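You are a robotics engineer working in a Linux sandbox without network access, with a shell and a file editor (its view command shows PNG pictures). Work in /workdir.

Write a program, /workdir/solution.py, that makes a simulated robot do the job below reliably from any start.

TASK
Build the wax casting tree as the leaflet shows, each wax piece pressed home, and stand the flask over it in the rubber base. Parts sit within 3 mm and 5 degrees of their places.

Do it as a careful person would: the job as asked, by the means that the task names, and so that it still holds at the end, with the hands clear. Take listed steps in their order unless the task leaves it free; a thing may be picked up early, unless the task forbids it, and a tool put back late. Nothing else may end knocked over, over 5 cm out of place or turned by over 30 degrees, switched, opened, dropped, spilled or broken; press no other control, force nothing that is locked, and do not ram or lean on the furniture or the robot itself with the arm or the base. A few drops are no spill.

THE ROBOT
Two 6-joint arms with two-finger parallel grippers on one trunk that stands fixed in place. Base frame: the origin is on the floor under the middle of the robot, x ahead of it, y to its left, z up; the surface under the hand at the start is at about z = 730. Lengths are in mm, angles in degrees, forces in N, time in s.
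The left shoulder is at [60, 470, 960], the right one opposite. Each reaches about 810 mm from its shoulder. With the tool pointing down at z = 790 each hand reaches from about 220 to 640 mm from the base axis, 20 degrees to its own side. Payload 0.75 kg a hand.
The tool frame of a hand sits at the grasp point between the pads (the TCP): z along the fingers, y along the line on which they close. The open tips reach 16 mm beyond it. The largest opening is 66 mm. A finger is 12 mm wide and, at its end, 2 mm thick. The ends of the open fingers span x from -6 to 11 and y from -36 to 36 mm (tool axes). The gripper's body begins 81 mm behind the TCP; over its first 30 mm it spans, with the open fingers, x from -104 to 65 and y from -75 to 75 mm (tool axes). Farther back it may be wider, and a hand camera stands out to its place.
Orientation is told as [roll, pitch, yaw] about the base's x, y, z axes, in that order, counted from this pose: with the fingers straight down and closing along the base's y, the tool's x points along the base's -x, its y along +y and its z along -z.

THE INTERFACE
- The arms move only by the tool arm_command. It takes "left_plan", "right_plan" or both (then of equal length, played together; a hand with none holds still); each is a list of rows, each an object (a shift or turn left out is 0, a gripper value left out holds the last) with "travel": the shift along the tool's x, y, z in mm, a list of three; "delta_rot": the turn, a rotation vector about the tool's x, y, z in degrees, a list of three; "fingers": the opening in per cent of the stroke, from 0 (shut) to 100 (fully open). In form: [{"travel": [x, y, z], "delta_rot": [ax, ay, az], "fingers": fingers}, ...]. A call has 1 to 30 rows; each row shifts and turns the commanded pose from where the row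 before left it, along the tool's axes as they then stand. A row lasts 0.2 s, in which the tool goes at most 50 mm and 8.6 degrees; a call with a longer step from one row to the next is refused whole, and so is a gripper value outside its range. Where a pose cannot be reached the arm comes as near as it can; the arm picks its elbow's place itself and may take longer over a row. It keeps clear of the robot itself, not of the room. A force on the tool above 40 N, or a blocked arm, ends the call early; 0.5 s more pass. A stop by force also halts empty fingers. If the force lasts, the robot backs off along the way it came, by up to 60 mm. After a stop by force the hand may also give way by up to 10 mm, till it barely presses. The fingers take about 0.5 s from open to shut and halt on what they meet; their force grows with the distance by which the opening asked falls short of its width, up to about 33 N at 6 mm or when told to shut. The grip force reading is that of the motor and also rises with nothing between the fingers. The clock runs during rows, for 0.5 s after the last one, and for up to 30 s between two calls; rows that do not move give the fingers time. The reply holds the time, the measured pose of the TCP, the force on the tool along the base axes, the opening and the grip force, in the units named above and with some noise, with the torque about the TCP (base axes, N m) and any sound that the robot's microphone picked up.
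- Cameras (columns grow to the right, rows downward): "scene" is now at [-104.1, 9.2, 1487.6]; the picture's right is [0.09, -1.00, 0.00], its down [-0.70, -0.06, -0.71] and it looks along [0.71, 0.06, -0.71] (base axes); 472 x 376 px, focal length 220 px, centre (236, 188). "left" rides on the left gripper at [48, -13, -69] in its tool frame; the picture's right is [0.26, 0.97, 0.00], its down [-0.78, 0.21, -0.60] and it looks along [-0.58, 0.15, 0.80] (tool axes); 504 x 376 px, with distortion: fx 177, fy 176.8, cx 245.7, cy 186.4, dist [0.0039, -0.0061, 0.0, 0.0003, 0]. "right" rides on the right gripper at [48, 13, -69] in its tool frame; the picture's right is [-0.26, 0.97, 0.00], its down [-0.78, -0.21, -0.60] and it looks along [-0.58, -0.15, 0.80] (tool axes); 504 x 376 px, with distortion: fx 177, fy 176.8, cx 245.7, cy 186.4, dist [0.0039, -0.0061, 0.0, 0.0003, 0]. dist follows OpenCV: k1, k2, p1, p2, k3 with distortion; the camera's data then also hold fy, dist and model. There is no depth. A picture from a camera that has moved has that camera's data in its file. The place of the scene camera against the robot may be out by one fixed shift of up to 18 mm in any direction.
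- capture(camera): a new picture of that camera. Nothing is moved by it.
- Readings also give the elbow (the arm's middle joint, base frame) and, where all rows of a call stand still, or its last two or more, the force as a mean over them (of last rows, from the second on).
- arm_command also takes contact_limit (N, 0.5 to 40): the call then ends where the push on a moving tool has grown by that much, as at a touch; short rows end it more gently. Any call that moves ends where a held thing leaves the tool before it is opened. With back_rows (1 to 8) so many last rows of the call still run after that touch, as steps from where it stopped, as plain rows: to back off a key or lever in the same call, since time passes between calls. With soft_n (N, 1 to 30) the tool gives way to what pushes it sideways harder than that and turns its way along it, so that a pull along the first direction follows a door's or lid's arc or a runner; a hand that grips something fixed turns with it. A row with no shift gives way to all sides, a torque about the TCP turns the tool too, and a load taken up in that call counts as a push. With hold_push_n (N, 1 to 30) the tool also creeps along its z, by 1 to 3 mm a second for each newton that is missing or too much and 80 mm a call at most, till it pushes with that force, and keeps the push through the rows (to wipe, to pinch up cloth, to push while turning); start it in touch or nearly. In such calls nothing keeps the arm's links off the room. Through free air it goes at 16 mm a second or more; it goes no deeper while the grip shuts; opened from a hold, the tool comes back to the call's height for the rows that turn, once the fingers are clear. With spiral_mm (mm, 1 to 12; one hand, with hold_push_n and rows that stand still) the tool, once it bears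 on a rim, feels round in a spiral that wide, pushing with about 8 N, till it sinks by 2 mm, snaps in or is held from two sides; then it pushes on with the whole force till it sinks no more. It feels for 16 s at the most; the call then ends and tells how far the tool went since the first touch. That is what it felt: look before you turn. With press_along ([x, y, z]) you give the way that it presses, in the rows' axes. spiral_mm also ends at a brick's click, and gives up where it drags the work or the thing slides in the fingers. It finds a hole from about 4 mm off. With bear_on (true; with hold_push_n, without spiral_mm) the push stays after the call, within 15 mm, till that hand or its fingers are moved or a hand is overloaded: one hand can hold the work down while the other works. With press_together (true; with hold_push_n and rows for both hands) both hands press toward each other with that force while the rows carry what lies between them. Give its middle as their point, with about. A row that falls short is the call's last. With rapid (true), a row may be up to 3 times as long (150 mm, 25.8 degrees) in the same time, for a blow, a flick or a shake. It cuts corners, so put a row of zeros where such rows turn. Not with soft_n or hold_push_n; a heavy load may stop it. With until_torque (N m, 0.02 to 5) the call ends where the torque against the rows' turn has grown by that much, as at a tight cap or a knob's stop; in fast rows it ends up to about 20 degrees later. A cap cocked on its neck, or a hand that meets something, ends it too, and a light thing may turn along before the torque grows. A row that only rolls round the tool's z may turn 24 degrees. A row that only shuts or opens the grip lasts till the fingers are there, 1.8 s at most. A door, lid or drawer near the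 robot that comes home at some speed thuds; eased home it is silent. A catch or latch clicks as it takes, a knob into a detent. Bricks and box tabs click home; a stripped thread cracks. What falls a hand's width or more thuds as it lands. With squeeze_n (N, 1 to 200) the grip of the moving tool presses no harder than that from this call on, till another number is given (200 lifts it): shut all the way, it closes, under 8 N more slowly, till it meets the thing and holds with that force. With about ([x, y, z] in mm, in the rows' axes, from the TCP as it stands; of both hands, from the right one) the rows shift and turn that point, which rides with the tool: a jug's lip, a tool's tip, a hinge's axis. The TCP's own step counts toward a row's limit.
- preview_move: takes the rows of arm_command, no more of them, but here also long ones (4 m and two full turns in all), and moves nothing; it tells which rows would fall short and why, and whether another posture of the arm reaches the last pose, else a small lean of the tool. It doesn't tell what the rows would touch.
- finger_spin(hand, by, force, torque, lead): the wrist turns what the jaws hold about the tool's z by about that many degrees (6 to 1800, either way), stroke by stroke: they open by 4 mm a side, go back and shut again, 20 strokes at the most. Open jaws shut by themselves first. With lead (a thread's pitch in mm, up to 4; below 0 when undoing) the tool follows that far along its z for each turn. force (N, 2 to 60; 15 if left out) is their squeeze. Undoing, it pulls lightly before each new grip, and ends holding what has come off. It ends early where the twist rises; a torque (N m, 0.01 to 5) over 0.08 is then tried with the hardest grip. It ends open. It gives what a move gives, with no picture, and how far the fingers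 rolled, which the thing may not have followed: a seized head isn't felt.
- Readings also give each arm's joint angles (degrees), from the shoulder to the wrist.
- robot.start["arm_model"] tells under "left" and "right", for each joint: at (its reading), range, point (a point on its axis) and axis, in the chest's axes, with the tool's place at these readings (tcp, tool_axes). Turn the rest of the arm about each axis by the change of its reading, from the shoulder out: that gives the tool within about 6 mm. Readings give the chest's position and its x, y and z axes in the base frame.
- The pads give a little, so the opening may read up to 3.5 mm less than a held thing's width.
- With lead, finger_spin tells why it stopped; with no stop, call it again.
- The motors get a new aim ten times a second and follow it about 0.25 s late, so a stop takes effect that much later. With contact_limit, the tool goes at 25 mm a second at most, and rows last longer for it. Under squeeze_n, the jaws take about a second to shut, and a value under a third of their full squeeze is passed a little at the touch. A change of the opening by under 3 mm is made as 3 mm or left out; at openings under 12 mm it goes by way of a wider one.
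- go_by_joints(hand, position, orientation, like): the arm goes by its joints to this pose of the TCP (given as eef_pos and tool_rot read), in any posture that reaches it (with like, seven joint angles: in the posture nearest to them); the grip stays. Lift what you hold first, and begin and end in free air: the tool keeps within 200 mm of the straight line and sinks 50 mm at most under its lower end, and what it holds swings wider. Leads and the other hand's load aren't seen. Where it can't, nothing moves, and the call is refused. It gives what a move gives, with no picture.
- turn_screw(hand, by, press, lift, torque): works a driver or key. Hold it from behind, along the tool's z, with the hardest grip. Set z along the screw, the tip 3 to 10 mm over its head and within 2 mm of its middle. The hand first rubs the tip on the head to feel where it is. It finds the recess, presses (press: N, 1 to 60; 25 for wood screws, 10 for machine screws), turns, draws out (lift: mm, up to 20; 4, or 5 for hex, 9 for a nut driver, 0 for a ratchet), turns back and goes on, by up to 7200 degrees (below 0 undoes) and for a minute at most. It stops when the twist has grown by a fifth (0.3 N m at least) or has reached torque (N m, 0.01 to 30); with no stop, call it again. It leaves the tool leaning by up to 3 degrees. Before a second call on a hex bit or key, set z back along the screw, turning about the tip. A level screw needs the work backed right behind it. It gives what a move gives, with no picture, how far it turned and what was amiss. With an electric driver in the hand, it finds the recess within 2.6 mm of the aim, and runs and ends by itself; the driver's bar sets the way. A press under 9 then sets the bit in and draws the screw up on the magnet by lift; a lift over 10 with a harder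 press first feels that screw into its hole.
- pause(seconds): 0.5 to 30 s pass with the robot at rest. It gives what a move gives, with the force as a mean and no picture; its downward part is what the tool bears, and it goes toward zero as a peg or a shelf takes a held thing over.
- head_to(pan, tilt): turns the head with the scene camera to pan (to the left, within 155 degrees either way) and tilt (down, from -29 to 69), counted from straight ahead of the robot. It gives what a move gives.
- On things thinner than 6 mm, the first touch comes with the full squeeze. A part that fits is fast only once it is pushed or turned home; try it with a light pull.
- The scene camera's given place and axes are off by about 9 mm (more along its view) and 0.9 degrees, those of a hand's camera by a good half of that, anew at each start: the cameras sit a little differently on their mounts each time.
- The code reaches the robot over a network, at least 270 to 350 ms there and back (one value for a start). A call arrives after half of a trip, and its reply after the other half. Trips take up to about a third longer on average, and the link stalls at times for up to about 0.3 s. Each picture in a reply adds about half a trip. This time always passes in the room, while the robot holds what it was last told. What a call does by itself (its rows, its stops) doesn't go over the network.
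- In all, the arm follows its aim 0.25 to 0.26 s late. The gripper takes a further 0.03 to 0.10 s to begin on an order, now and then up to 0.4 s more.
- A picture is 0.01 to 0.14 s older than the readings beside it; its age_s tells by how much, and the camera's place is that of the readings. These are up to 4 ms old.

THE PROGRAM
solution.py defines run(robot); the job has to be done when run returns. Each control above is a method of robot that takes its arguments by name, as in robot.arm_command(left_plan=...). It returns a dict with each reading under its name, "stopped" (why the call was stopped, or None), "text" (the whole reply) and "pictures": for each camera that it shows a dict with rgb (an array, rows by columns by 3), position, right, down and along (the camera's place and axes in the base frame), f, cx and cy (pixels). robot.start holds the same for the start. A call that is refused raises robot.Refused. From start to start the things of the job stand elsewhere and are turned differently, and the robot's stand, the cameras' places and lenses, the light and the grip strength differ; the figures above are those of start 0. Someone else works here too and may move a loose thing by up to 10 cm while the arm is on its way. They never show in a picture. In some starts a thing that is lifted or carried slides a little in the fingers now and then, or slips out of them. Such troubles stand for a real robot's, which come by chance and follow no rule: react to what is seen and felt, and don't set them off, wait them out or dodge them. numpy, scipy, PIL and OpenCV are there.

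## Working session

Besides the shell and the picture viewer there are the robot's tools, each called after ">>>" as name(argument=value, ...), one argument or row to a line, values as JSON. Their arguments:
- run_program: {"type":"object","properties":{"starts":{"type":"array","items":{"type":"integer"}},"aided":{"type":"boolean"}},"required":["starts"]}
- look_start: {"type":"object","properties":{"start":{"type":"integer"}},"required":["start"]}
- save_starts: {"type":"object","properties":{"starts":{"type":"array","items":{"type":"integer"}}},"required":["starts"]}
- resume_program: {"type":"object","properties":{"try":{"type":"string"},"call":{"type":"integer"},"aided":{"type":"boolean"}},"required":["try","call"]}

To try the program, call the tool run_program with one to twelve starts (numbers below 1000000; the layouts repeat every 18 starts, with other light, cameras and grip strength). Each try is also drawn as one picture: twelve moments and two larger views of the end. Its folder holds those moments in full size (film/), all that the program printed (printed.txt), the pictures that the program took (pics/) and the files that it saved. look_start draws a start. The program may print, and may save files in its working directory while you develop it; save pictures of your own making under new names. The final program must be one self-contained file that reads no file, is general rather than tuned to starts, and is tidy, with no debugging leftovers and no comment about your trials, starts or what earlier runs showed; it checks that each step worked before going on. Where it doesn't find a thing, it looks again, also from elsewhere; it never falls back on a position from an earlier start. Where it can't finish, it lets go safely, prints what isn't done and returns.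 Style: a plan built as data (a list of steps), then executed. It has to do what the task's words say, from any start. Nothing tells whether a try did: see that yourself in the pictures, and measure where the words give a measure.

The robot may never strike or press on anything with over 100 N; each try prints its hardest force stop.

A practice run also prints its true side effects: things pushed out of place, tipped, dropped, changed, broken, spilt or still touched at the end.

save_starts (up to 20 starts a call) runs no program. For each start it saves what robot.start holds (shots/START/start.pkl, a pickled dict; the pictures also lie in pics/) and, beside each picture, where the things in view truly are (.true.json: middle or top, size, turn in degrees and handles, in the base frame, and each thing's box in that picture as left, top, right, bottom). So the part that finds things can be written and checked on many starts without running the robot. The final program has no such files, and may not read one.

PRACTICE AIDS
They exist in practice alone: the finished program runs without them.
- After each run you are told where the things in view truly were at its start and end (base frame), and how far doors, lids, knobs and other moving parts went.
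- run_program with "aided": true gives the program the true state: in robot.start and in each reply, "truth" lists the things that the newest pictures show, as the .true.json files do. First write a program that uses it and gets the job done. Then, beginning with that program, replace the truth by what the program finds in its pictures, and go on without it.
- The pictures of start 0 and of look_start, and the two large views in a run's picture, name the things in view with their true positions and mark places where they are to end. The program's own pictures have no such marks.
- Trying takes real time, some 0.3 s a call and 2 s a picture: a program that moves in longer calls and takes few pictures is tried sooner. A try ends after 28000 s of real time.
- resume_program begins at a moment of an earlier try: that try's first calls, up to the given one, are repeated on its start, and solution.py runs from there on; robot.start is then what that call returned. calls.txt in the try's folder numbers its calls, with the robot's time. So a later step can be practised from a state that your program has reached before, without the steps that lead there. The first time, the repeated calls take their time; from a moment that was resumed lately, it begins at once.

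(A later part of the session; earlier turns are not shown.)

```bash
cd /workdir; cat src/c_belief* src/d_vision*
```

```text
# -------------------------------------------------------------------------------------- belief

class Belief:
    """The covariance of all that is uncertain. Each node owns some entries of the error state."""

    def __init__(self):
        self.nodes, self.P = [], np.zeros((0, 0))

    def add(self, node, sigma):
        self.nodes.append(node)
        self.P = block_diag(self.P, np.diag(sigma ** 2))
        return slice(len(self.P) - len(sigma), len(self.P))

    def root(self):
        values, vectors = np.linalg.eigh(self.P)
        return vectors * np.sqrt(np.maximum(values, 0))

    def correct(self, x, P):
        for node in self.nodes:
            node.absorb(x[node.slot])
        self.P = (P + P.T) / 2

    def measure(self, H, error, sigma):
        gain = self.P @ H.T @ np.linalg.inv(H @ self.P @ H.T + np.diag(sigma ** 2))
        self.correct(gain @ error, self.P - gain @ H @ self.P)


class Frame:
    """A pose on a parent frame; with sigma it is uncertain and part of the belief."""

    def __init__(self, belief, parent, T, sigma=None):
        self.belief, self.parent, self.T = belief, parent, T
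        self.slot = None if sigma is None else belief.add(self, sigma)

    def absorb(self, x):
        self.T = self.T @ twist(x)

    def world(self, x=None):
        T = self.T if x is None or self.slot is None else self.T @ twist(x[self.slot])
        return self.parent.world(x) @ T if self.parent else T

    @property
    def position(self):
        return self.world()[:3, 3]

    def jacobian(self):
        """The twist of this frame, in the world's axes, for each entry of the error state."""
        J = self.parent.jacobian() if self.parent else np.zeros((6, len(self.belief.P)))
        if self.slot is not None:
            J[:, self.slot] += adjoint(self.world())
        return J

    def doubt(self, other):
        """The standard deviations of this frame's pose against another frame."""
        J = adjoint(inverse(self.world())) @ (self.jacobian() - other.jacobian())
        return np.sqrt(np.diag(J @ self.belief.P @ J.T))

    def loosen(self, sigma, at=np.eye(4)):
        """Allows for an unknown movement, told in the axes of the local pose `at`."""
        A = adjoint(at) * sigma
        self.belief.P[self.slot, self.slot] += A @ A.T

    def reset(self, parent, T, sigma, at=np.eye(4)):
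        self.parent, self.T = parent, T
        self.belief.P[self.slot, :] = self.belief.P[:, self.slot] = 0
        self.loosen(sigma, at)

    def attach(self, parent):
        """Hands the frame over to another parent without moving it."""
        T, F = self.world(), np.eye(len(self.belief.P))
        F[self.slot] = adjoint(inverse(T)) @ (self.jacobian() - parent.jacobian())
        self.belief.P = F @ self.belief.P @ F.T
        self.parent, self.T = parent, inverse(parent.world()) @ T

    def pin(self, T, sigma, at=np.eye(4)):
        """Takes the pose on the parent to be T, as firmly as sigma says in the axes of `at`."""
        H = np.zeros((6, len(self.belief.P)))
        H[:, self.slot] = adjoint(inverse(at))
        self.belief.measure(H, untwist(inverse(self.T @ at) @ T @ at), sigma)


class Body(Frame):
    def __init__(self, belief, name, shape, parent, T, sigma=None):
        super().__init__(belief, parent, T, sigma)
        self.name, self.shape = name, shape
        self.support = self.samples = self.misses = 0
        self.grip = self.seat = None

    @property
    def middle(self):
        return carry(self.world(), self.shape.middle)


# -------------------------------------------------------------------------------------- vision

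def first_hits(bodies, poses, eye, rays):
    """Distance, material and normal of the first surface along each ray."""
    distance, material, normal = np.full(len(rays), 1e9), np.full(len(rays), ROOM), np.zeros_like(rays)
    for body, T in zip(bodies, poses):
        offset, radius = carry(T, body.shape.middle) - eye, body.shape.radius
        near = np.flatnonzero(offset @ offset - (rays @ offset) ** 2 < radius ** 2)
        if len(near):
            ray, far, stuff, facing = body.shape.cast(carry(inverse(T), eye), rays[near] @ T[:3, :3])
            closer = far < distance[near[ray]]
            i = near[ray[closer]]
            distance[i], material[i], normal[i] = far[closer], stuff[closer], facing[closer] @ T[:3, :3].T
    return distance, material, normal


class Outline:
    """The visible edge points of one body, in its own frame, with the change of look across each."""

    def __init__(self, body, points, normals, contrast):
        self.body, self.points, self.normals, self.contrast = body, points, normals, contrast


class View:
    """A picture, taken by a camera whose pose is a frame of the belief."""

    def __init__(self, picture, camera):
        self.camera, self.rgb = camera, picture["rgb"]
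        self.focal = np.array([picture["f"], picture.get("fy", picture["f"])])
        self.centre = np.array([picture["cx"], picture["cy"]])
        self.distortion = np.array(picture.get("dist", np.zeros(5)), float)
        self.size = np.array(self.rgb.shape[1::-1])
        self.colour = cv2.GaussianBlur(self.rgb.astype(np.float32), (0, 0), 0.6)
        r, g, b = np.log(self.colour + 8).transpose(2, 0, 1)
        self.looks = {0: np.dstack([r - g, g - b, (r + g) * 0.175])}
        self.noise = max(1.5, np.median(np.linalg.norm(self.colour[:, 2:] - self.colour[:, :-2], axis=2)) / 2)

    def pixels(self, points):
        """Projects points given in the camera's frame."""
        x, y = np.moveaxis(points[..., :2] / np.maximum(points[..., 2:], 1e-3), -1, 0)
        k1, k2, p1, p2, k3 = self.distortion
        r = np.minimum(x * x + y * y, 4)
        g = 1 + r * (k1 + r * (k2 + r * k3))
        bent = [x * g + 2 * p1 * x * y + p2 * (r + 2 * x * x), y * g + 2 * p2 * x * y + p1 * (r + 2 * y * y)]
        return np.stack(bent, -1) * self.focal + self.centre

    def project(self, points):
        return self.pixels(carry(inverse(self.camera.world()), points))

    def rays(self, pixels):
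        plain = (np.reshape(pixels, (-1, 1, 2)) - self.centre) / self.focal
        plain = cv2.undistortPoints(plain, np.eye(3), self.distortion)[:, 0]
        return unit(np.c_[plain, np.ones(len(plain))]) @ self.camera.world()[:3, :3].T

    def inside(self, pixels, margin=4):
        return ((pixels >= margin) & (pixels < self.size - margin)).all(-1)

    def look(self, blur):
        if blur not in self.looks:
            self.looks[blur] = cv2.GaussianBlur(self.looks[0], (0, 0), blur)
        return self.looks[blur]

    @staticmethod
    def at(image, pixels):
        """The image's values at an array of pixels of any shape."""
        count, depth = pixels.size // 2, image.shape[2:]
        rows = np.zeros((count // 500 + 1, 500, 2), np.float32)
        rows.reshape(-1, 2)[:count] = pixels.reshape(-1, 2)
        values = cv2.remap(image, rows, None, cv2.INTER_LINEAR, borderMode=cv2.BORDER_REPLICATE)
        return values.reshape(-1, *depth)[:count].reshape(*pixels.shape[:-1], *depth)

    def outlines(self, wanted, scene, x=None):
        camera = self.camera.world(x)
        eye, poses, found = camera[:3, 3], [body.world(x) for body in scene], []
        for body in wanted:
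            T = body.world(x)
            step = 1.5 if body.shape.radius < 50 else 3.5
            points, normals, inner = body.shape.outline(carry(inverse(T), eye), step / self.focal[0])
            seen = carry(inverse(camera) @ T, points)
            keep = (seen[:, 2] > 15) & self.inside(self.pixels(seen))
            found.append((points[keep], normals[keep], inner[keep], T))
        sight = np.vstack([carry(T, points) - eye for points, _, _, T in found])
        side = np.vstack([normals @ T[:3, :3].T for _, normals, _, T in found]) / self.focal[0]
        inner = np.concatenate([item[2] for item in found])
        far, rays = np.linalg.norm(sight, axis=1), unit(sight)
        hits = first_hits(scene, poses, eye, unit(np.vstack([rays, rays - side, rays + 1.5 * side])))
        distance, material, normal = (a.reshape(3, len(rays), *a.shape[1:]) for a in hits)
        crease = np.isin(inner, (WOOD, BOARD, RUBBER)) & ((normal[1] * normal[2]).sum(1) < 0.5)
        visible = (distance[0] > far - 0.3) & (material[1] == inner) & ((material[2] != inner) | crease)
        visible &= (distance[2] > far * 0.95 - 3) & (material[2] != ROBOT) & ~np.isin(inner, (ROBOT, SHADE))
        visible &= (inner != HOLE) | ((normal[1] * rays).sum(1) < -0.45)
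        contrast = LOOKS[inner] - LOOKS[material[2]]
        contrast[np.linalg.norm(contrast, axis=1) < 0.22] = 0
        cuts = np.cumsum([len(item[0]) for item in found])[:-1]
        return [Outline(body, points[ok], normals[ok], change[ok]) for body, (points, normals, _, _), ok, change
                in zip(wanted, found, np.split(visible, cuts), np.split(contrast, cuts)) if ok.sum() >= 8]

    def linearize(self, outline, T):
        """Pixels, outward directions and pixel shifts per twist of an outline at pose T in the camera."""
        seen = carry(T, outline.points)
        pixels = self.pixels(seen)
        slopes = np.stack([self.pixels(seen + 0.01 * axis) - pixels for axis in T[:3, :3].T], -1) / 0.01
        along = np.cross(outline.normals, unit(seen) @ T[:3, :3])
        across = unit(np.einsum("nij,nj->ni", slopes, along))[:, ::-1] * [1, -1]
        across *= np.sign(np.einsum("ni,nij,nj->n", across, slopes, outline.normals))[:, None]
        return pixels, across, np.concatenate([slopes, np.cross(outline.points[:, None], slopes)], -1)

    def agreement(self, pixels, across, contrast, blur):
        """How well the picture changes across edge points as their materials lead one to expect."""
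        image, step = self.look(blur), across * max(1.3, 1.2 * blur)
        change = self.at(image, pixels - step) - self.at(image, pixels + step)
        return (change * contrast).sum(-1) / np.maximum((contrast ** 2).sum(-1), 0.05) ** 0.75

    def edges(self, pixels, across, contrast, reach):
        """The distance from each point to the nearest fitting edge, and that edge's worth."""
        steps = np.arange(-np.ceil(reach) - 1, np.ceil(reach) + 1.1, 0.5)
        line, along = pixels[:, None] + across[:, None] * steps[:, None], across[:, None, ::-1] * [0.7, -0.7]
        profile = sum(self.at(self.colour, line + k * along) for k in (-1, 0, 1)) / 3
        slope = np.linalg.norm(profile[:, 2:] - profile[:, :-2], axis=2)
        before, peak, after = slope[:, :-2], slope[:, 1:-1], slope[:, 2:]
        fitting = np.clip(self.agreement(line[:, 2:-2], across[:, None], contrast[:, None], 0) / 0.2, 0, 1)
        fitting[~contrast.any(1)] = 0.5
        worth = fitting * np.clip(peak / self.noise / 3 - 0.2, 0, 1) * (peak >= before) * (peak > after)
        rank = worth * np.sqrt(peak) * np.exp(-0.5 * (steps[2:-2] / reach) ** 2)
        best = np.arange(len(pixels)), rank.argmax(1)
        bend = np.minimum(before - 2 * peak + after, -1e-6)[best]
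        return steps[2:-2][best[1]] + np.clip(0.25 * (before - after)[best] / bend, -0.5, 0.5), worth[best]

    def scan(self, frame, bodies, scene, poses):
        """How well the picture shows the bodies, for each of several poses of the frame they stand on."""
        outlines = self.outlines(bodies, scene)
        local = [inverse(frame.world()) @ outline.body.world() for outline in outlines]
        points = np.vstack([carry(T, outline.points) for outline, T in zip(outlines, local)])
        normals = np.vstack([outline.normals @ T[:3, :3].T for outline, T in zip(outlines, local)])
        contrast, scores = np.vstack([outline.contrast for outline in outlines]), []
        points, normals, contrast = points[::2], normals[::2], contrast[::2]
        for batch in np.array_split(poses, len(poses) // 1000 + 1):
            pixels, beside = (self.project(p @ batch[:, :3, :3].transpose(0, 2, 1) + batch[:, None, :3, 3])
                              for p in (points, points + normals))
            fitting = self.agreement(pixels, unit(beside - pixels), contrast, 1)
            scores.append((np.clip(fitting * 2.5, -0.3, 1) * self.inside(pixels, 0)).mean(1))
        return np.concatenate(scores)

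    def search(self, outlines, gains, rng):
        """A coarse search among the likely states for the one that puts the outlines on edges."""
        rows = []
        for outline, gain in zip(outlines, gains):
            pixels, across, shifts = self.linearize(outline, inverse(self.camera.world()) @ outline.body.world())
            usable = np.flatnonzero(outline.contrast.any(1))
            pick = usable[::1 + len(usable) // int(4 * np.sqrt(len(usable)) + 1)]
            rows.append((pixels[pick], across[pick], outline.contrast[pick], shifts[pick] @ gain))
        pixels, across, contrast, shifts = map(np.concatenate, zip(*rows))
        if len(pixels) < 8:
            return np.zeros(shifts.shape[2])
        flat = shifts.reshape(-1, shifts.shape[2])
        power, axes = np.linalg.eigh(flat.T @ flat / len(pixels))
        size, axes = np.sqrt(power[power > 0.1]), axes[:, power > 0.1]
        if size.max(initial=0) < 1:
            return np.zeros(shifts.shape[2])
        shifts = (flat @ axes).T.astype(np.float32)
        states = rng.standard_normal((1500, len(size))) * 1.3
        for blur in [b for b in (6, 4, 4, 3, 2, 2) if b < size.max()] + [1, 1, 0, 0]:
            states[0] = 0
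            moved = pixels + (states @ shifts).reshape(len(states), -1, 2)
            score = (np.clip(self.agreement(moved, across, contrast, blur) * 2.5, -0.3, 1) * self.inside(moved, 0))
            best = states[np.argsort((states ** 2).sum(1) - score.mean(1) * 150)[:25]]
            jitter = rng.standard_normal((500, len(size))) * np.minimum(0.6, max(blur, 0.7) * 0.6 / size)
            states = np.vstack([best[:1], best, best[rng.integers(25, size=500)] + jitter * rng.random((500, 1))])
        return axes @ best[0]

    def fit(self, wanted, scene, rng, needed=()):
        """Updates the belief from this picture; nothing changes unless the needed bodies are found."""
        belief = self.camera.belief
        count = len(belief.P)
        for body in wanted:
            body.support = body.samples = 0
        outlines = self.outlines(wanted, scene)
        if not outlines:
            return not needed
        root, own = belief.root(), self.camera.jacobian()
        gains = {body: adjoint(inverse(body.world())) @ (body.jacobian() - own) @ root for body in wanted}
        state = self.search(outlines, [gains[o.body] for o in outlines], rng)
        slack = {body: np.zeros(7) for body in wanted}
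        for round_, reach in enumerate((3.5, 3, 2.5, 2, 1.5, 1.5, 1.5)):
            x = root @ state
            if round_ in (0, 3):
                outlines = self.outlines(wanted, scene, x)
            camera, terms = inverse(self.camera.world(x)), []
            H, g = np.eye(count), -state
            for outline in outlines:
                body = outline.body
                term = self.evidence(outline, camera @ body.world(x), slack[body], reach)
                if round_ < 3 or body.support > 0.25:
                    terms.append((body, *term))
            for body, A, b, floor in terms:
                ease = A[:6] @ np.linalg.inv(A + np.linalg.inv(floor))
                H += gains[body].T @ (A[:6, :6] - ease @ A[:, :6]) @ gains[body]
                g = g + gains[body].T @ (b[:6] - ease @ b)
            step = np.linalg.solve(H, g)
            state = state + step
            for body, A, b, floor in terms:
                slack[body] = np.linalg.solve(A + np.linalg.inv(floor), b - A[:, :6] @ gains[body] @ step)
        self.surprise = state @ state
        if any(body.support < 0.4 for body in needed):
            return False
        belief.correct(root @ state, root @ np.linalg.solve(H, root.T))
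        return True

    def evidence(self, outline, T, slack, reach):
        """Normal equations for a body's twist and for a swelling of its outline, with their noise floor.

        The slimmer an outline is, the less it tells of movements along the line of sight.
        """
        body = outline.body
        pixels, across, shifts = self.linearize(outline, T)
        J = np.c_[np.einsum("ni,nij->nj", across, shifts), outline.contrast.any(1)]
        expected = J @ slack
        error, worth = self.edges(pixels + across * expected[:, None], across, outline.contrast, reach)
        weight = worth / (1 + (error / (0.6 * reach)) ** 2) ** 2
        body.samples = outline.contrast.any(1).sum()
        body.support = (worth * (np.abs(error) < 1))[outline.contrast.any(1)].sum() / max(body.samples, 1)
        weight *= min(1, np.sqrt(100 / len(weight))) / 0.6 ** 2
        centre = outline.points.mean(0)
        sight = carry(T, centre) @ T[:3, :3]
        depth = adjoint(shift(*centre)) @ block_diag(sight[:, None], skew(unit(sight)))
        floor = np.diag(np.r_[spread(np.linalg.norm(sight) * 6e-4, 0.15 if body.shape.radius < 50 else 0.03), 0.2] ** 2)
        floor[:6, :6] += depth @ depth.T / (np.linalg.eigvalsh(np.cov(pixels.T))[0] + 4) ** 2
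        return J.T @ (J * weight[:, None]), J.T @ (weight * (error + expected)), floor
```

```bash
cd /workdir; cat src/e_arm* src/f_world*
```

```text
# ---------------------------------------------------------------------------------------- arms

JOINTS = [0, 1, 3, 4, 5, 6]
TOOL_DOWN = np.diag([-1.0, 1.0, -1.0])
FULL_GAP = 66.0
STOPS = np.array([180, 69.5, 180, 180, 180, 180])


def picture_pose(picture):
    axes = np.c_[picture["right"], picture["down"], picture["along"]]
    return pose(Rotation.from_matrix(axes).as_matrix(), picture["position"])


def within_limits(q):
    return ((q > [-120, -60, 21, -150, 12, -168]) & (q < [120, 67, 150, 150, 120, 168])).all(-1)


class Kinematics:
    """A six-joint arm with a spherical wrist, as the robot's own model describes it."""

    def __init__(self, model, chest):
        self.at, self.range = np.array(model["at"])[JOINTS], np.array(model["range"])[JOINTS]
        self.points, self.axes = np.array(model["point"])[JOINTS] + chest, unit(np.array(model["axis"])[JOINTS])
        self.tool = pose(Rotation.from_matrix(np.array(model["tool_axes"]).T).as_matrix(), model["tcp"] + chest)
        self.tool, self.points, self.axes = self.chain(np.zeros(6))
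        self.at = np.zeros(6)
        self.shoulder, elbow, wrist = self.points[[1, 2, 4]]
        self.upper, self.fore = elbow - self.shoulder, wrist - elbow
        self.wrist = carry(inverse(self.tool), wrist)
        self.signs = np.sign([self.axes[0, 2], self.axes[3] @ self.fore, self.axes[5] @ self.fore])

    def chain(self, q):
        """The tool's pose and each joint's point and axis."""
        T, points, axes = np.eye(4), [], []
        for point, axis, angle in zip(self.points, self.axes, (q - self.at) * DEG):
            points.append(carry(T, point))
            axes.append(T[:3, :3] @ axis)
            R = turn(axis * angle)
            T = T @ pose(R, point - R @ point)
        return T @ self.tool, np.array(points), np.array(axes)

    def forward(self, q):
        return self.chain(q)[0]

    def solve(self, poses):
        """Joint angles, elbow up and wrist bent down, for tool poses; NaN where out of reach."""
        poses = np.reshape(poses, (-1, 4, 4))
        x, y, z = (poses[:, :3, :3] @ self.wrist + poses[:, :3, 3] - self.shoulder).T
        a, b, far = np.linalg.norm(self.upper), np.linalg.norm(self.fore), np.sqrt(x * x + y * y + z * z)
        rise, azimuth = np.arctan2(z, np.hypot(x, y)), np.arctan2(y, x)
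        upper = rise + np.arccos(np.clip((a * a + far * far - b * b) / (2 * a * far), -1, 1))
        fore = rise - np.arccos(np.clip((b * b + far * far - a * a) / (2 * b * far), -1, 1))
        shoulder = np.arctan2(self.upper[2], self.upper[0]) - upper
        pitch = np.arctan2(self.fore[2], self.fore[0]) - fore
        forearm = Rotation.from_euler("ZY", np.c_[azimuth, pitch])
        wrist = forearm.inv() * Rotation.from_matrix(poses[:, :3, :3] @ self.tool[:3, :3].T)
        roll, bend, spin_ = wrist.as_euler("ZYZ").T
        q = np.c_[azimuth * self.signs[0], shoulder, pitch - shoulder,
                  roll * self.signs[1], bend, spin_ * self.signs[2]] / DEG
        q[far > a + b - 1] = np.nan
        return q

    def polish(self, q, T, rounds=2):
        """Newton steps that bring joint angles onto a tool pose."""
        for _ in range(rounds):
            now, points, axes = self.chain(q)
            J = np.vstack([np.cross(axes, now[:3, 3] - points).T, 200 * axes.T])
            error = np.r_[T[:3, 3] - now[:3, 3], 200 * Rotation.from_matrix(T[:3, :3] @ now[:3, :3].T).as_rotvec()]
            q = q + J.T @ np.linalg.solve(J @ J.T + 25 * np.eye(6), error) / DEG
        return q


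class Joints:
    """The end of an arm's chain: the joint readings, their offsets and their flex under gravity."""

    def __init__(self, belief, kinematics):
        self.belief, self.kinematics = belief, kinematics
        self.q, self.errors = np.zeros(6), np.zeros(10)
        self.slot = belief.add(self, np.r_[np.full(6, 1.3), np.full(4, 0.5)] * DEG)
        self.cache = None, None

    def absorb(self, x):
        self.errors = self.errors + x / DEG

    def effects(self, q):
        """The change of each joint angle for each error."""
        upper, fore = np.sin(q[1] * DEG), np.sin((q[1] + q[2]) * DEG)
        ahead, (roll, bend) = np.cos((q[1] + q[2]) * DEG), q[3:5] * DEG
        hand = fore * np.cos(bend) + ahead * np.sin(bend) * np.cos(roll)
        loads = [(0.6 * upper + 0.4 * fore + 0.1 * hand), 0.8 * fore + 0.2 * hand,
                 -fore * np.sin(bend) * np.sin(roll), fore * np.cos(bend) * np.cos(roll) + ahead * np.sin(bend)]
        return np.c_[np.eye(6), np.eye(6)[:, 1:5] * loads]

    def offset(self, q):
        return self.effects(q) @ self.errors

    def chain(self, x=None):
        q = self.q + self.effects(self.q) @ (self.errors if x is None else self.errors + x[self.slot] / DEG)
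        if not np.array_equal(q, self.cache[0]):
            self.cache = q, self.kinematics.chain(q)
        return self.cache[1]

    def world(self, x=None):
        return self.chain(x)[0]

    def jacobian(self):
        _, points, axes = self.chain()
        J = np.zeros((6, len(self.belief.P)))
        J[:, self.slot] = np.vstack([np.cross(points, axes).T, axes.T]) @ self.effects(self.q)
        return J


# Each joint is a spring (N m a degree) between its aim and its angle. Within a band of lag (degrees)
# friction holds it and it only creeps (time constant in s); the readings show a share of that friction.
STIFFNESS = np.array([3.5, 3.75, 7.3, 1.1, 2.4, 0.9])
BAND = np.array([[-0.125, -1.5, -0.39, -0.19, -0.2, -0.18], [0.125, 0.89, 0.31, 0.19, 0.2, 0.18]])
CREEP = np.array([10, 50, 10, 12, 12, 12])
FRICTION_SHOWN = 0.57
NUDGES = np.array(list(itertools.product(range(-3, 4), repeat=3)))
WANDER = spread(0.5, 0.15)
FINGERS = [finger(side) for side in (-1, 1)]
FINGER_COVERS = [finger(side, grow=0.9) for side in (-1, 1)]
HOUSING = Shape((ROBOT, [box((-27, 27), (-76, 76), (-128, -81)), box((-104, -20), (-23, 23), (-155, -88)),
                         post(0, 0, -235, -128, 32, sides=8)]))
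LINK = Shape((ROBOT, [post(0, 0, -20, 320, 32, sides=8)]))


def finger_balls(shape):
    """Balls (x, y, z, radius) that trace the surface of a finger."""
    balls = []
    for part in shape.parts:
        low, high = part.reshape(2, 4, 3)
        for share in np.linspace(0, 1, 10 if part[:, 2].max() > 0 else 2, endpoint=False):
            corners = low + share * (high - low)
            balls += [[*(a + b) / 2, 0] for a, b in itertools.combinations_with_replacement(corners, 2)]
    return np.unique(np.round(balls, 2), axis=0)


FINGER_BALLS = [finger_balls(shape) for shape in FINGERS]
HOUSING_BALLS = np.array([[x, y, z, 14] for x in (-14, 14) for y in range(-64, 65, 16) for z in (-94, -115)]
                         + [[x, y, z, 15] for x in (-91, -68, -40) for y in (-10, 10) for z in (-103, -124, -142)]
                         + [[0, 0, z, 36] for z in (-150, -175, -200)], float)


class Arm:
    """One arm with its gripper and camera."""

    def __init__(self, world, name):
        self.world, self.name, self.belief = world, name, world.belief
        start, belief = world.robot.start, world.belief
        self.kinematics = Kinematics(start["arm_model"][name], np.array(start["chest position"]))
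        self.joints = Joints(belief, self.kinematics)
        self.tool = Frame(belief, self.joints, np.eye(4), WANDER)
        self.fingers = [Body(belief, "finger", shape, self.tool, np.eye(4)) for shape in FINGERS]
        self.covers = [Body(belief, "finger", shape, self.tool, np.eye(4)) for shape in FINGER_COVERS]
        self.links = [Body(belief, "link", LINK, None, np.eye(4)) for _ in range(2)]
        self.housing = Body(belief, "housing", HOUSING, self.tool, np.eye(4))
        self.parts, self.held = self.covers + [self.housing] + self.links, None
        self.read(start)
        self.mount = inverse(self.kinematics.forward(self.q)) @ picture_pose(start["pictures"][name])
        self.camera = Frame(belief, self.tool, self.mount, spread((3, 3, 8), 0.5))
        self.command = self.q.copy()
        View(start["pictures"][name], self.camera).fit(self.fingers, self.fingers, world.rng)

    @property
    def q(self):
        return self.joints.q

    def read(self, reply):
        R = Rotation.from_euler("xyz", reply[self.name + "_tool_rot"], degrees=True).as_matrix() @ TOOL_DOWN
        angles = np.array(reply[self.name + "_joint angles"])[JOINTS]
        self.moved_to(self.kinematics.polish(angles, pose(R, reply[self.name + "_eef_pos"])))
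        self.gap = reply[self.name + "_finger_gap"]
        self.force = np.array(reply.get(self.name + "_mean force", reply[self.name + "_force"]))
        _, points, axes = self.joints.chain()
        torques = np.cross(axes, points[4] - points) @ self.force / 1000 + axes @ reply[self.name + "_torque"]
        self.lag = -torques / (FRICTION_SHOWN * STIFFNESS)
        for side, plain, cover in zip((-1, 1), self.fingers, self.covers):
            plain.T = cover.T = shift(y=side * self.gap / 2)

    def moved_to(self, q):
        """Takes new joint readings; what was learnt of the local error fades with the distance."""
        kept, slot, P = np.exp(-np.linalg.norm(q - self.q) / 60), self.tool.slot, self.belief.P
        P[slot, :] *= kept
        P[:, slot] *= kept
        self.tool.loosen(WANDER * np.sqrt(1 - kept ** 2))
        self.tool.T, self.joints.q = twist(kept * untwist(self.tool.T)), q
        _, points, axes = self.joints.chain()
        for link, a, b in zip(self.links, points[[1, 2]], points[[2, 4]]):
            link.T = pose(np.c_[np.cross(axes[1], unit(b - a)), axes[1], unit(b - a)], a)

    def view(self):
        picture = self.world.ask("capture", camera=self.name)["pictures"][self.name]
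        self.moved_to(self.kinematics.polish(self.q, picture_pose(picture) @ inverse(self.mount)))
        return View(picture, self.camera)

    def pose_at(self, q):
        return self.kinematics.forward(q + self.joints.offset(q)) @ self.tool.T

    def angles_for(self, poses):
        """The joint readings at which the tool truly stands at these poses; NaN where it cannot."""
        q = self.kinematics.solve(poses @ inverse(self.tool.T)) - self.joints.offset(self.q)
        q[~within_limits(q)] = np.nan
        return q

    def exact(self, T):
        q = self.kinematics.solve(T @ inverse(self.tool.T))[0]
        if np.isnan(q).any():
            raise Trouble(f"the {self.name} arm cannot reach")
        q = self.kinematics.polish(q, T @ inverse(self.tool.T))
        return q - self.joints.offset(q - self.joints.offset(q))

    def balls(self, q, gap, load):
        """Points and radii that cover the arm and the points of its load."""
        T, points, _ = self.kinematics.chain(q + self.joints.offset(q))
        x, y, z = self.camera.T[:3, 3]
        local = np.vstack([FINGER_BALLS[0] - [0, gap / 2, 0, 0], FINGER_BALLS[1] + [0, gap / 2, 0, 0], HOUSING_BALLS,
                           [[self.mount[0, 3] + 6, self.mount[1, 3], self.mount[2, 3] - 7, 15], [x, y, z, 4]],
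                           np.c_[load, np.zeros(len(load))]])
        links = np.vstack([np.linspace(points[4], points[2], 8), np.linspace(points[2], points[1], 8)[1:5]])
        return (np.vstack([carry(T @ self.tool.T, local[:, :3]), links]),
                np.r_[local[:, 3], np.full(len(links), 38)])

    def send(self, commands, gap=None):
        """Plays joint commands, a row for each; tells whether all of them ran."""
        rows, last = [], self.kinematics.forward(self.command)
        for command in commands:
            goal = self.kinematics.forward(command)
            step = untwist(inverse(last) @ goal)
            count = int(max(np.linalg.norm(step[:3]) / 49, np.linalg.norm(step[3:]) / DEG / 8.4)) + 1
            for left in range(count, 0, -1):
                step = untwist(inverse(last) @ goal) / left
                step[:3] = step[:3].round(1)
                rows.append({"travel": step[:3].tolist(), "delta_rot": (step[3:] / DEG).tolist()})
                last = last @ twist(step)
        if gap is not None:
            rows[0]["fingers"] = float(np.clip(100 * gap / FULL_GAP, 0, 100))
        self.command = np.array(commands[-1])
        return self.play(rows, last)

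    def play(self, rows, goal):
        for first in range(0, len(rows), 30):
            reply = self.world.ask("arm_command", **{self.name + "_plan": rows[first:first + 30]})
            if reply["stopped"] or "out of reach" in reply["text"]:
                self.command = self.q.copy()
                return False
        self.command = self.kinematics.polish(self.command, goal)
        return True

    def follow(self, path, gap=None, relax=True):
        """Moves along a joint path, aiming ahead of each joint by as much as its friction needs."""
        aims, lag = [], np.clip(self.command - self.q, *BAND)
        for before, q in zip([self.q, *path], path):
            lag = np.clip(lag + (q - before) * 20, *BAND)
            aims.append(q + lag)
        done = self.send(aims + [aims[-1]] + [path[-1] if relax else aims[-1]] * 3, gap)
        self.trim()
        return done

    def trim(self):
        """In free air the force readings tell where the joints are really aimed."""
        if (np.abs(self.lag - np.clip(self.lag, *BAND)) < 0.4).all():
            self.command += 0.4 * (self.q + self.lag - self.command)

    def levers(self, point):
        """The shift of a point of the hand for one degree of each joint."""
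        _, points, axes = self.joints.chain()
        return np.cross(axes, point - points).T * DEG

    def per_mm(self, q):
        """The turn of each joint that shifts the tool by one mm along each axis."""
        T, points, axes = self.kinematics.chain(q)
        return np.linalg.inv(np.vstack([np.cross(axes, T[:3, 3] - points).T * DEG, axes.T]))[:, :3]

    def nudge(self, point, error, weights):
        """Shifts the aim so that slip and creep will carry a point of the hand by `error`.

        The aim is not turned, as the robot follows small turns only coarsely.
        """
        T, per_mm = self.joints.world(), self.per_mm(self.q)
        lag, best = (self.lag + self.command - self.q) / 2, np.zeros(3)
        band = np.minimum(BAND[0], lag), np.maximum(BAND[1], lag)
        for size in (3, 1, 0.3, 0.1):
            shifts = best + size * NUDGES
            lags = lag + shifts @ per_mm.T
            moves = lags - np.clip(lags, *band) * np.exp(-2 / CREEP)
            misses = (moves @ self.levers(point).T - error) * weights
            best = shifts[((misses ** 2).sum(1) + 0.01 * (shifts ** 2).sum(1)).argmin()]
        travel = (best @ T[:3, :3]).round(1)
        self.play([{"travel": travel.tolist()}, {}, {}], self.kinematics.forward(self.command) @ shift(*travel))

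    def press(self, goal, point, force, sway=0):
        """Aims at a pose such that a point of the hand bears straight down, wiggling by sway (mm) to free it."""
        goal = self.exact(goal)
        torques = self.levers(point).T @ (-force * EZ) / DEG / 1000
        aim = goal + torques / STIFFNESS + np.clip((goal - self.q) * 5, *BAND)
        wiggle = np.vstack([circle(0.5 * sway, 5), circle(sway, 5)[1:]]) if sway else np.zeros((1, 2))
        aims = [aim + self.per_mm(aim)[:, :2] @ side for side in wiggle]
        self.send([np.minimum(q, STOPS) for q in [(self.command + aim) / 2, *aims, aim, aim]])

    def slacken(self):
        self.send(list(np.linspace(self.command, self.q, 4)[1:]) + [self.q] * 2)

    def grip(self, gap, rest=3):
        self.send([self.command] * rest, gap)

    def glide(self, a, b, speed=30):
        """A joint path from a to b that starts and ends gently; speed is in mm a row."""
        step = untwist(inverse(self.kinematics.forward(a)) @ self.kinematics.forward(b))
        length = max(np.linalg.norm(step[:3]), 5.5 * np.linalg.norm(step[3:]) / DEG, 4.5 * np.abs(b - a).max())
        share = np.linspace(0, 1, int(1.3 * length / speed) + 3)[1:]
        return list(a + np.outer(share - 0.6 * np.sin(2 * np.pi * share) / (2 * np.pi), b - a))

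    def slide(self, goal, step=5, relax=True):
        """Moves the tool along a straight line; step is in mm a row."""
        start = self.tool.world()
        way = untwist(inverse(start) @ goal)
        count = int(max(np.linalg.norm(way[:3]), 2 * np.linalg.norm(way[3:]) / DEG) / step) + 1
        if not self.follow([self.exact(between(start, goal, (i + 1) / count)) for i in range(count)], relax=relax):
            raise Trouble(f"the {self.name} arm was stopped")


def lean(azimuth, tilt, roll=0):
    """The tool pointing down, tilted towards an azimuth with its camera beneath, then rolled."""
    return spin(azimuth) @ spin(-tilt, EY) @ pose(TOOL_DOWN) @ spin(roll)


# --------------------------------------------------------------------------------------- world

class Lost(Trouble):
    """A thing is not where it was believed to be."""

    def __init__(self, body):
        super().__init__(f"the {body.name} is not where it was")
        self.body = body


class World:
    """The robot and what it knows of the things on the table."""

    def __init__(self, robot):
        self.robot, self.belief, self.rng = robot, Belief(), np.random.default_rng(0)
        self.left, self.right = self.arms = [Arm(self, name) for name in ("left", "right")]
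        self.board = self.body("board", None, np.eye(4), spread(1, 1))
        self.base = self.body("base", self.board, np.eye(4), spread((0.6, 0.6, 0.1), (0.1, 0.1, 1)))
        self.stock = {name: [self.body(name, self.board, shift(x, y, RACK_TOP - PEG), spread(0.2, (0.5, 0.5, 1)))
                             for x, y in holes] for name, holes in RACKS.items()}
        self.stock |= {name: [self.body(name, self.board, np.eye(4), spread(1, 1))] for name in LOOSE}
        self.red, self.green, self.flask = (self.stock[name][0] for name in LOOSE)
        self.things, self.fixtures, self.sounds = [], [self.body("platform", None, np.eye(4))], []

    def body(self, name, parent, T, sigma=None):
        return Body(self.belief, name, SHAPES[name], parent, T, sigma)

    def ask(self, control, **arguments):
        """Calls the robot and takes in the readings and sounds of its reply."""
        try:
            reply = getattr(self.robot, control)(**arguments)
        except self.robot.Refused as reason:
            raise Trouble(f"{control} was refused: {reason}") from None
        if reply.get("heard"):
            self.sounds.append(reply["heard"])
        for arm in self.arms:
            if arm.name + "_eef_pos" in reply:
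                arm.read(reply)
        return reply

    def other(self, arm):
        return self.right if arm is self.left else self.left

    def scene(self, eye=None):
        parts = [part for arm in self.arms for part in arm.parts if arm is not eye or part not in arm.links]
        return self.things + self.fixtures + parts

    def fit(self, view, eye=None, needed=()):
        """Fits all known things to a picture, and counts how often a thing was missed in its place."""
        found = view.fit(self.things, self.scene(eye), self.rng, needed)
        for body in self.things:
            if found and body.samples > 60 and not 0.15 < body.support < 0.3:
                body.misses = body.misses + 1 if body.support < 0.2 else 0
        return found

    def look(self, arm, needed=()):
        return self.fit(arm.view(), arm, needed)
```

```bash
cd /workdir; cat src/g_motion* src/h_search*
```

```text
# -------------------------------------------------------------------------------------- motion

PARKED = np.array([0, 0, 105, 0, 62, 0.0])
HOVER = 25.0


class Room:
    """The free space of an arm, at one opening and with its load, among all that stands still."""

    def __init__(self, world, arm, gap, spare=(), alone=False):
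        bodies = [body for body in world.things + world.fixtures if body not in spare and body is not arm.held]
        solids, other = [(body.shape, body.world(), 0) for body in bodies], world.other(arm)
        for drop in () if alone else (0, PEG + HOVER) if other.held else (0,):
            solids += [(body.shape, shift(z=-drop) @ body.world(), 6) for body in other.parts]
        self.solids = [(shape, inverse(T), margin) for shape, T, margin in solids]
        self.bounds = np.array([[*carry(T, shape.middle), shape.radius + margin] for shape, T, margin in solids])
        self.arm, self.gap, self.rng = arm, gap, world.rng
        carried = arm.held and arm.held not in spare
        self.load = carry(arm.held.T, arm.held.shape.probes) if carried else np.zeros((0, 3))

    def at(self, q, within=15):
        """The arm's clearance in a posture."""
        if np.isnan(q).any():
            return -np.inf
        points, radii = self.arm.balls(q, self.gap, self.load)
        near = (cdist(self.bounds[:, :3], points) - radii).min(1) < self.bounds[:, 3] + within
        return min((shape.clearance(carry(T, points), radii + margin, within)
                    for shape, T, margin in itertools.compress(self.solids, near)), default=within)

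    def route(self, start, goal, patience):
        """The corners of a free joint path, or None. Two trees grow from its ends: upwards, then by chance."""
        ends = [(q, self.at(q) - 0.5) for q in (start, goal)]

        def free(a, b):
            need = 14 if attempt < 24 else 8
            return all(self.at(q) > min(need, *(room + need / 12 * np.abs(q - end).max() for end, room in ends))
                       for q in self.rng.permutation(np.linspace(a, b, int(np.abs(b - a).max() / 1.2) + 2)))

        trees = [[start]], [[goal]]
        for attempt in range(patience if ends[1][1] > -1 else 0):
            mine, theirs = trees[attempt % 2], trees[1 - attempt % 2]
            if attempt:
                path = mine[-1] if attempt < 24 else mine[self.rng.integers(len(mine))]
                step = np.array([0, -3.0, 0, 0, 0, 0]) + self.rng.normal(size=6) * (attempt >= 24) * [3, 3, 4, 5, 5, 5]
                q = path[-1] + step * (1 if attempt < 24 else self.rng.uniform(0.4, 3))
                if not (within_limits(q) and free(path[-1], q)):
                    continue
                mine.append(path + [q])
            rest = theirs[-1] if attempt < 24 else min(theirs, key=lambda way: way[-1][1] + self.rng.normal(0, 8))
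            if free(mine[-1][-1], rest[-1]):
                corners = (mine[-1] + rest[::-1])[::-1 if attempt % 2 else 1]
                for i in range(len(corners) - 2, 0, -1):
                    if free(corners[i - 1], corners[i + 1]):
                        del corners[i]
                return corners
        return None


def check_hold(arm):
    if arm.held and arm.gap < arm.held.grip.width * 0.5 - 0.5:
        raise Lost(arm.held)


def travel(world, arm, goal, gap=None, speed=35):
    """Takes an arm to a posture round all obstacles; an empty hand goes to the given opening."""
    other = world.other(arm)
    for _ in range(3):
        yields = goal is not PARKED and not other.held and np.abs(other.q - PARKED).max() > 5
        corners = Room(world, arm, max(arm.gap, gap or 0)).route(arm.q, goal, 16 if yields else 300)
        if corners:
            done = arm.follow([q for a, b in zip(corners, corners[1:]) for q in arm.glide(a, b, speed)], gap)
            check_hold(arm)
            if done:
                return
        elif yields:
            park(world, other)
        else:
            break
    raise Trouble(f"the {arm.name} arm finds no free way")


def park(world, arm):
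    if np.abs(arm.q - PARKED).max() > 5:
        travel(world, arm, PARKED, speed=45)


def vantages(world, arm, points, eyes, floor):
    """Postures, turned by chance, that put the camera at the eyes with the points in view beside the hand."""
    rng, count, (x, y, _) = world.rng, len(eyes), (points.mean(0) - eyes).T
    angles = np.c_[np.arctan2(y, x) / DEG + rng.uniform(-55, 55, count), -rng.uniform(-5, 70, count), rng.normal(0, 10, count)]
    poses = np.tile(np.eye(4), (count, 1, 1))
    poses[:, :3, :3] = Rotation.from_euler("ZYX", angles, degrees=True).as_matrix() @ TOOL_DOWN
    poses[:, :3, 3] = eyes - poses[:, :3, :3] @ arm.camera.T[:3, 3]
    postures = arm.angles_for(poses)
    rays = unit(points - eyes[:, None]) @ poses[:, :3, :3]
    seen = rays @ arm.camera.T[:3, :3]
    good = (np.abs(seen[..., :2]) < seen[..., 2:] * [1.1, 0.85]).all((1, 2)) & ~np.isnan(postures[:, 0])
    good = np.flatnonzero(good & (np.minimum(poses[:, 2, 3], eyes[:, 2]) > floor))
    hand = arm.covers + [arm.housing]
    for margin in (0.12 * EX, -0.12 * EX, 0.12 * EY, -0.12 * EY):
        sights = unit(rays[good] + margin).reshape(-1, 3)
        hits = first_hits(hand, [part.T for part in hand], arm.camera.T[:3, 3], sights)[1]
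        good = good[(hits == ROOM).reshape(len(good), len(points)).all(1)]
    return postures[good], eyes[good]


def watch(world, arm, points, distances, cost, floor=0, ignored=()):
    """Takes an arm to the best place from which its camera has a clear view; tells if there is one.

    The cost is a function of the camera's positions, and floor is the least height of the hand.
    """
    rng, count = world.rng, 3000
    away = Rotation.from_euler("ZY", rng.uniform((-180, -75), (180, -5), (count, 2)), degrees=True).apply(EX)
    eyes = points.mean(0) + away * rng.uniform(*distances, (count, 1))
    scene = [body for body in world.scene() if body not in arm.parts and body not in ignored]
    poses = [body.world() for body in scene]
    for point in points:
        eyes = eyes[first_hits(scene, poses, point, unit(eyes - point))[0] > np.linalg.norm(eyes - point, axis=1)]
    if not len(eyes):
        return False
    eyes = eyes[np.argsort(cost(eyes))[(rng.random(15000) ** 2 * len(eyes)).astype(int)]]
    postures, eyes = vantages(world, arm, points, eyes, max(floor, world.board.position[2] + 25))
    postures = postures[np.argsort(cost(eyes) + 0.001 * np.abs(postures - arm.q).max(1))]
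    room = Room(world, arm, arm.gap)
    free = (postures[i] for i in np.unique((np.linspace(0, 1, 700, endpoint=False) ** 2 * len(postures)).astype(int))
            if len(postures) and room.at(postures[i]) > 12)
    for posture in itertools.islice(free, 3):
        try:
            travel(world, arm, posture)
            return True
        except Trouble:
            continue
    return False


# -------------------------------------------------------------------------------------- search

BOARD_HEIGHT = 739.0
WORK_AREA = np.array([[-235, -390], [170, 325]])


class Snapshot:
    """A picture tied to the board, with all that was known to be in it; used to find a lost thing."""

    def __init__(self, world, view, lost):
        self.view, self.camera = view, inverse(world.board.world()) @ view.camera.world()
        self.eye = self.camera[:3, 3]
        self.scene = [body for body in world.scene() if body is not lost and body.name != "link"]
        self.poses = [inverse(world.board.world()) @ body.world() for body in self.scene]
        bare = box(range(-170, 140, 15), range(-320, 330, 15), [0])
        pixels = self.pixels(bare)
        bare = pixels[view.inside(pixels) & (self.hits(bare)[1] == BOARD)]
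        self.tint = np.median(view.at(view.look(0), bare), axis=0) if len(bare) else np.zeros(3)

    def pixels(self, points):
        return self.view.pixels(carry(inverse(self.camera), points))

    def hits(self, points):
        return first_hits(self.scene, self.poses, self.eye, unit(points - self.eye))

    def stain(self, points, material):
        """How surely the picture has the colour of a wax at each point, from 0 to 1."""
        pixels, colour = self.pixels(points), LOOKS[material, :2]
        change = (self.view.at(self.view.look(0), pixels) - self.tint)[:, :2]
        return np.clip((change @ colour / (colour @ colour) - 0.3) / 0.3, 0, 1) * self.view.inside(pixels, 1)

    def spot_wax(self, shape, rejected):
        """Where the largest unexplained patch of a wax part's colour lies."""
        xs, ys = [np.arange(low, high, 2.5) for low, high in WORK_AREA.T]
        points = box(xs, ys, [0.4 * shape.radius])
        stain = self.stain(points, shape.material[0])
        marked = np.flatnonzero(stain)
        stain[marked] *= np.isin(self.hits(points[marked])[1], (TABLE, BOARD, WOOD, RUBBER, STEEL))
        for body, T in zip(self.scene, self.poses):
            if body.shape.material[0] == shape.material[0]:
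                aside = np.cross(unit(points[marked] - self.eye), carry(T, body.shape.middle) - self.eye)
                stain[marked] *= np.linalg.norm(aside, axis=1) > body.shape.radius
        for place in rejected:
            stain *= np.linalg.norm(points - place, axis=1) > 30
        density = cv2.GaussianBlur(stain.reshape(len(xs), len(ys)), (0, 0), shape.radius / 6).ravel()
        return points[density.argmax()] if density.max() > 0.04 else None

    def spot_flask(self, area, rejected):
        """The pose within an area at which the flask's pattern of holes best matches the picture."""
        holes = np.array([hole for hole in FLASK_HOLES if abs(wrap(hole[0])) < 40], float)
        places = box(*[np.arange(low, high, 3.0) for low, high in area.T], [0])
        places[(places[:, 0] < -200) | (places[:, 1] < -350), 2] = -9
        for place in rejected:
            places = places[np.linalg.norm((places - place)[:, :2], axis=1) > 15]
        facing = np.arctan2(*(self.eye - places).T[1::-1]) / DEG
        light, scores, yaws = self.view.look(0)[..., 2].copy(), [], np.arange(-15, 15, 5)
        for yaw in yaws:
            angles = (facing[:, None] + yaw + holes[:, 0] + np.reshape([0, -15, 15], (3, 1, 1))) * DEG
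            wall = np.stack([np.cos(angles), np.sin(angles), 0 * angles], -1) * FLASK_RADIUS + holes[:, 1:] * EZ
            pixels = self.pixels(places[:, None] + wall)
            hole, left, right = self.view.at(light, pixels)
            depth = np.minimum(left, right) - hole - np.abs(left - right) / 2
            scores.append((np.clip(depth, -0.03, 0.08) * self.view.inside(pixels).all(0)).mean(1))
        i, j = np.unravel_index(np.argmax(scores), np.shape(scores))
        return shift(*places[j]) @ spin(facing[j] + yaws[i]) if scores[i][j] > 0.01 else None

    def spot(self, body, rejected):
        """Roughly where the middle of a lost thing is, on the board; None if it is not to be seen."""
        if body.name != "flask":
            return self.spot_wax(body.shape, rejected)
        T = self.spot_flask(WORK_AREA, rejected)
        return None if T is None else carry(T, body.shape.middle)


def match_silhouettes(snapshots, shape, middle, rng):
    """The pose near a place at which a wax part best covers its colour in all the snapshots."""
    cell, cells = shape.radius / 13, 48
    filling = shape.filling(0.75 * cell)
    centroid, screens = filling.mean(0), []
    for shot in snapshots:
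        along = unit(middle - shot.eye)
        across = unit(np.cross(along, EZ))
        axes, far = np.array([across, np.cross(along, across), along]), np.linalg.norm(middle - shot.eye)
        points = middle + box(*[(np.arange(cells) + 0.5 - cells / 2) * cell] * 2, [0]) @ axes
        distance, material, _ = shot.hits(points)
        free = (distance > far - 15) & (material != shape.material[0]) & shot.view.inside(shot.pixels(points))
        screens.append((axes, far, ((shot.stain(points, shape.material[0]) - 0.4) * free).astype(np.float32)))

    def cover(turns, shifts):
        total = 0
        for axes, far, worth in screens:
            seen = ((axes @ turns.as_matrix()) @ (filling - centroid).T + (shifts @ axes.T)[..., None]).astype(np.float32)
            i, j = np.clip(seen[:, :2] * (far / cell) / (far + seen[:, 2:]) + cells / 2, 0, cells - 1).astype(int).swapaxes(0, 1)
            covered = np.zeros((len(shifts), cells * cells), np.float32)
            np.put_along_axis(covered, i * cells + j, 1, axis=1)
            total = total + covered @ worth
        return total

    grid = box(*[(np.arange(cells) + 0.5 - cells / 2) * cell] * 2)
    centres = [np.maximum(worth, 1e-6) @ grid[:, :2] / np.maximum(worth, 1e-6).sum() for _, _, worth in screens]
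    offset = np.linalg.lstsq(np.vstack([axes[:2] for axes, _, _ in screens]), np.concatenate(centres), rcond=0.1)[0]
    tilts = np.r_[np.zeros(200), rng.uniform(0, 60, 1000), np.arccos(rng.uniform(-1, 0.5, 1800)) / DEG]
    turns = Rotation.from_euler("ZYZ", np.c_[rng.uniform(0, 360, 3000), tilts, rng.uniform(0, 360, 3000)], degrees=True)
    shifts = np.tile(offset, (len(tilts), 1))
    scores = cover(turns, shifts)
    best = np.concatenate([group[np.argsort(-scores[group])[:12]] for group in np.split(np.arange(3000), [200, 1200])])
    for keep, size in zip((36, 24, 12, 8, 4, 3, 2, 1), (1, 0.8, 0.6, 0.5, 0.4, 0.3, 0.2, 0.2)):
        pick = np.repeat(best, 700 // len(best)).reshape(len(best), -1)
        jitter = rng.standard_normal((*pick.shape, 6)) * spread(1.3 * cell, 8) * size
        jitter[:, 0] = 0
        jitter = jitter.reshape(-1, 6)
        turns, shifts = Rotation.from_rotvec(jitter[:, 3:]) * turns[pick.ravel()], shifts[pick.ravel()] + jitter[:, :3]
        scores = cover(turns, shifts)
        best = scores.reshape(pick.shape).argmax(1) + np.arange(len(pick)) * pick.shape[1]
        best = best[np.argsort(-scores[best])[:keep]]
    return pose(turns[best[0]].as_matrix(), middle + shifts[best[0]]) @ shift(*-centroid)


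def overview(world):
    """A picture of the scene camera with both arms out of its way."""
    for arm in world.arms:
        park(world, arm)
    return View(world.ask("capture", camera="scene")["pictures"]["scene"], world.head)


def behold(world, arm, place, radius, distance, direction, floor):
    """Fits a picture of a place on the board, taken as nearly as may be from a given direction."""
    points = carry(world.board.world(), place + radius * np.array([EX, -EX, EY, -EY]) + 0.5 * radius * EZ)
    wanted = points.mean(0) + distance * unit(direction)
    cost = lambda eyes: np.linalg.norm(eyes - wanted, axis=1) / distance
    if not watch(world, arm, points, (0.7 * distance, 1.6 * distance), cost, floor):
        return None
    view = arm.view()
    world.fit(view, arm)
    return view


def nearest_free_arm(world, place):
    point = carry(world.board.world(), place)
    return min((arm for arm in world.arms if not arm.held), key=lambda arm: np.linalg.norm(arm.kinematics.shoulder - point))


def safe_height(world):
    """How low a searching hand may go: above the flask, as long as its place is unknown."""
    return world.board.position[2] + (60 if world.flask in world.things else FLASK_HEIGHT + 45)


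def inspect(world, body, place):
    """Looks closely at a place and enters the lost thing if it is there."""
    arm, radius, shots = nearest_free_arm(world, place), body.shape.radius, []
    toward = arm.kinematics.shoulder - carry(world.board.world(), place)
    for side in (0,) if body is world.flask else (-50, 50):
        direction = carry(spin(side), unit(toward * [1, 1, 0])) + EZ
        view = behold(world, arm, place, min(radius, 40), 70 + 2 * radius, direction, safe_height(world))
        if view:
            shots.append(Snapshot(world, view, body))
    if not shots:
        return False
    if body is world.flask:
        T, sigma = shots[-1].spot_flask(place[:2] + [[-25], [25]], []), spread((3, 3, 2), (0.7, 0.7, 4))
    else:
        T, sigma = match_silhouettes(shots, body.shape, place, world.rng), spread(2, 4)
    if T is None:
        return False
    body.reset(world.board, T, sigma, shift(*body.shape.middle))
    if not shots[-1].view.fit([body], world.scene(arm) + [body], world.rng, [body]):
        return False
    world.things.append(body)
    body.misses = 0
    return True


def lookouts(world, body):
    """Snapshots in which to seek a lost thing: from the head, then from the hands over each quarter."""
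    view = overview(world)
    world.fit(view)
    yield Snapshot(world, view, body)
    for place in box((-110, 50), (-260, -80, 80, 240), [50]):
        arm = nearest_free_arm(world, place)
        view = behold(world, arm, place, 30, 230, carry(spin(world.rng.uniform(120, 240)), [1, 0, 2]), safe_height(world))
        if view:
            yield Snapshot(world, view, body)


def find(world, body):
    """Seeks a loose thing from scratch."""
    for arm in world.arms:
        park(world, arm)
    world.things = [thing for thing in world.things if thing is not body]
    for _ in range(2):
        rejected = []
        for shot in lookouts(world, body):
            place = shot.spot(body, rejected)
            if place is not None:
                if inspect(world, body, place):
                    return
                rejected.append(place)
    raise Trouble(f"the {body.name} is nowhere to be seen")


def find_board(world):
    """Finds the board with the base and the racked pieces, then checks it with both hand cameras."""
    kit = [world.board, world.base] + [piece for name in RACKS for piece in world.stock[name]]
    furniture = [world.body(name, world.board, np.eye(4)) for name in ("table", "leaflet")]
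    poses = np.array([shift(x, y, BOARD_HEIGHT) @ spin(yaw)
                      for x, y, yaw in box(range(340, 680, 7), range(-300, 240, 7), (-8, -4, 0, 4, 8))])
    for pan, tilt in ((0, 52), (-12, 46), (12, 58)):
        world.ask("head_to", pan=pan, tilt=tilt)
        picture = world.ask("capture", camera="scene")["pictures"]["scene"]
        world.head = Frame(world.belief, None, picture_pose(picture), spread((10, 10, 16), 0.8))
        view = overview(world)
        world.board.T = poses[len(poses) // 2]
        best = poses[view.scan(world.board, kit, kit + furniture, poses).argmax()]
        world.board.reset(None, best, spread((25, 25, 4), (0.1, 0.1, 2)))
        if view.fit(kit, kit + furniture, world.rng, [world.board]):
            break
    else:
        raise Trouble("the board is nowhere to be seen")
    world.things, world.fixtures = kit, world.fixtures + furniture
    for arm, place, direction in ((world.left, (-20, 150, 50), (-1, 0.3, 1.8)), (world.left, (-20, 80, 50), (0, 1, 1.5)),
                                  (world.right, (-30, -60, 50), (-1, -0.6, 1.8))):
        behold(world, arm, np.array(place), 30, 260, np.array(direction), safe_height(world))


def find_loose_things(world):
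    view = overview(world)
    world.fit(view)
    shot = Snapshot(world, view, None)
    for body in (world.flask, world.green, world.red):
        place = shot.spot(body, [])
        if place is None or not inspect(world, body, place):
            find(world, body)
```

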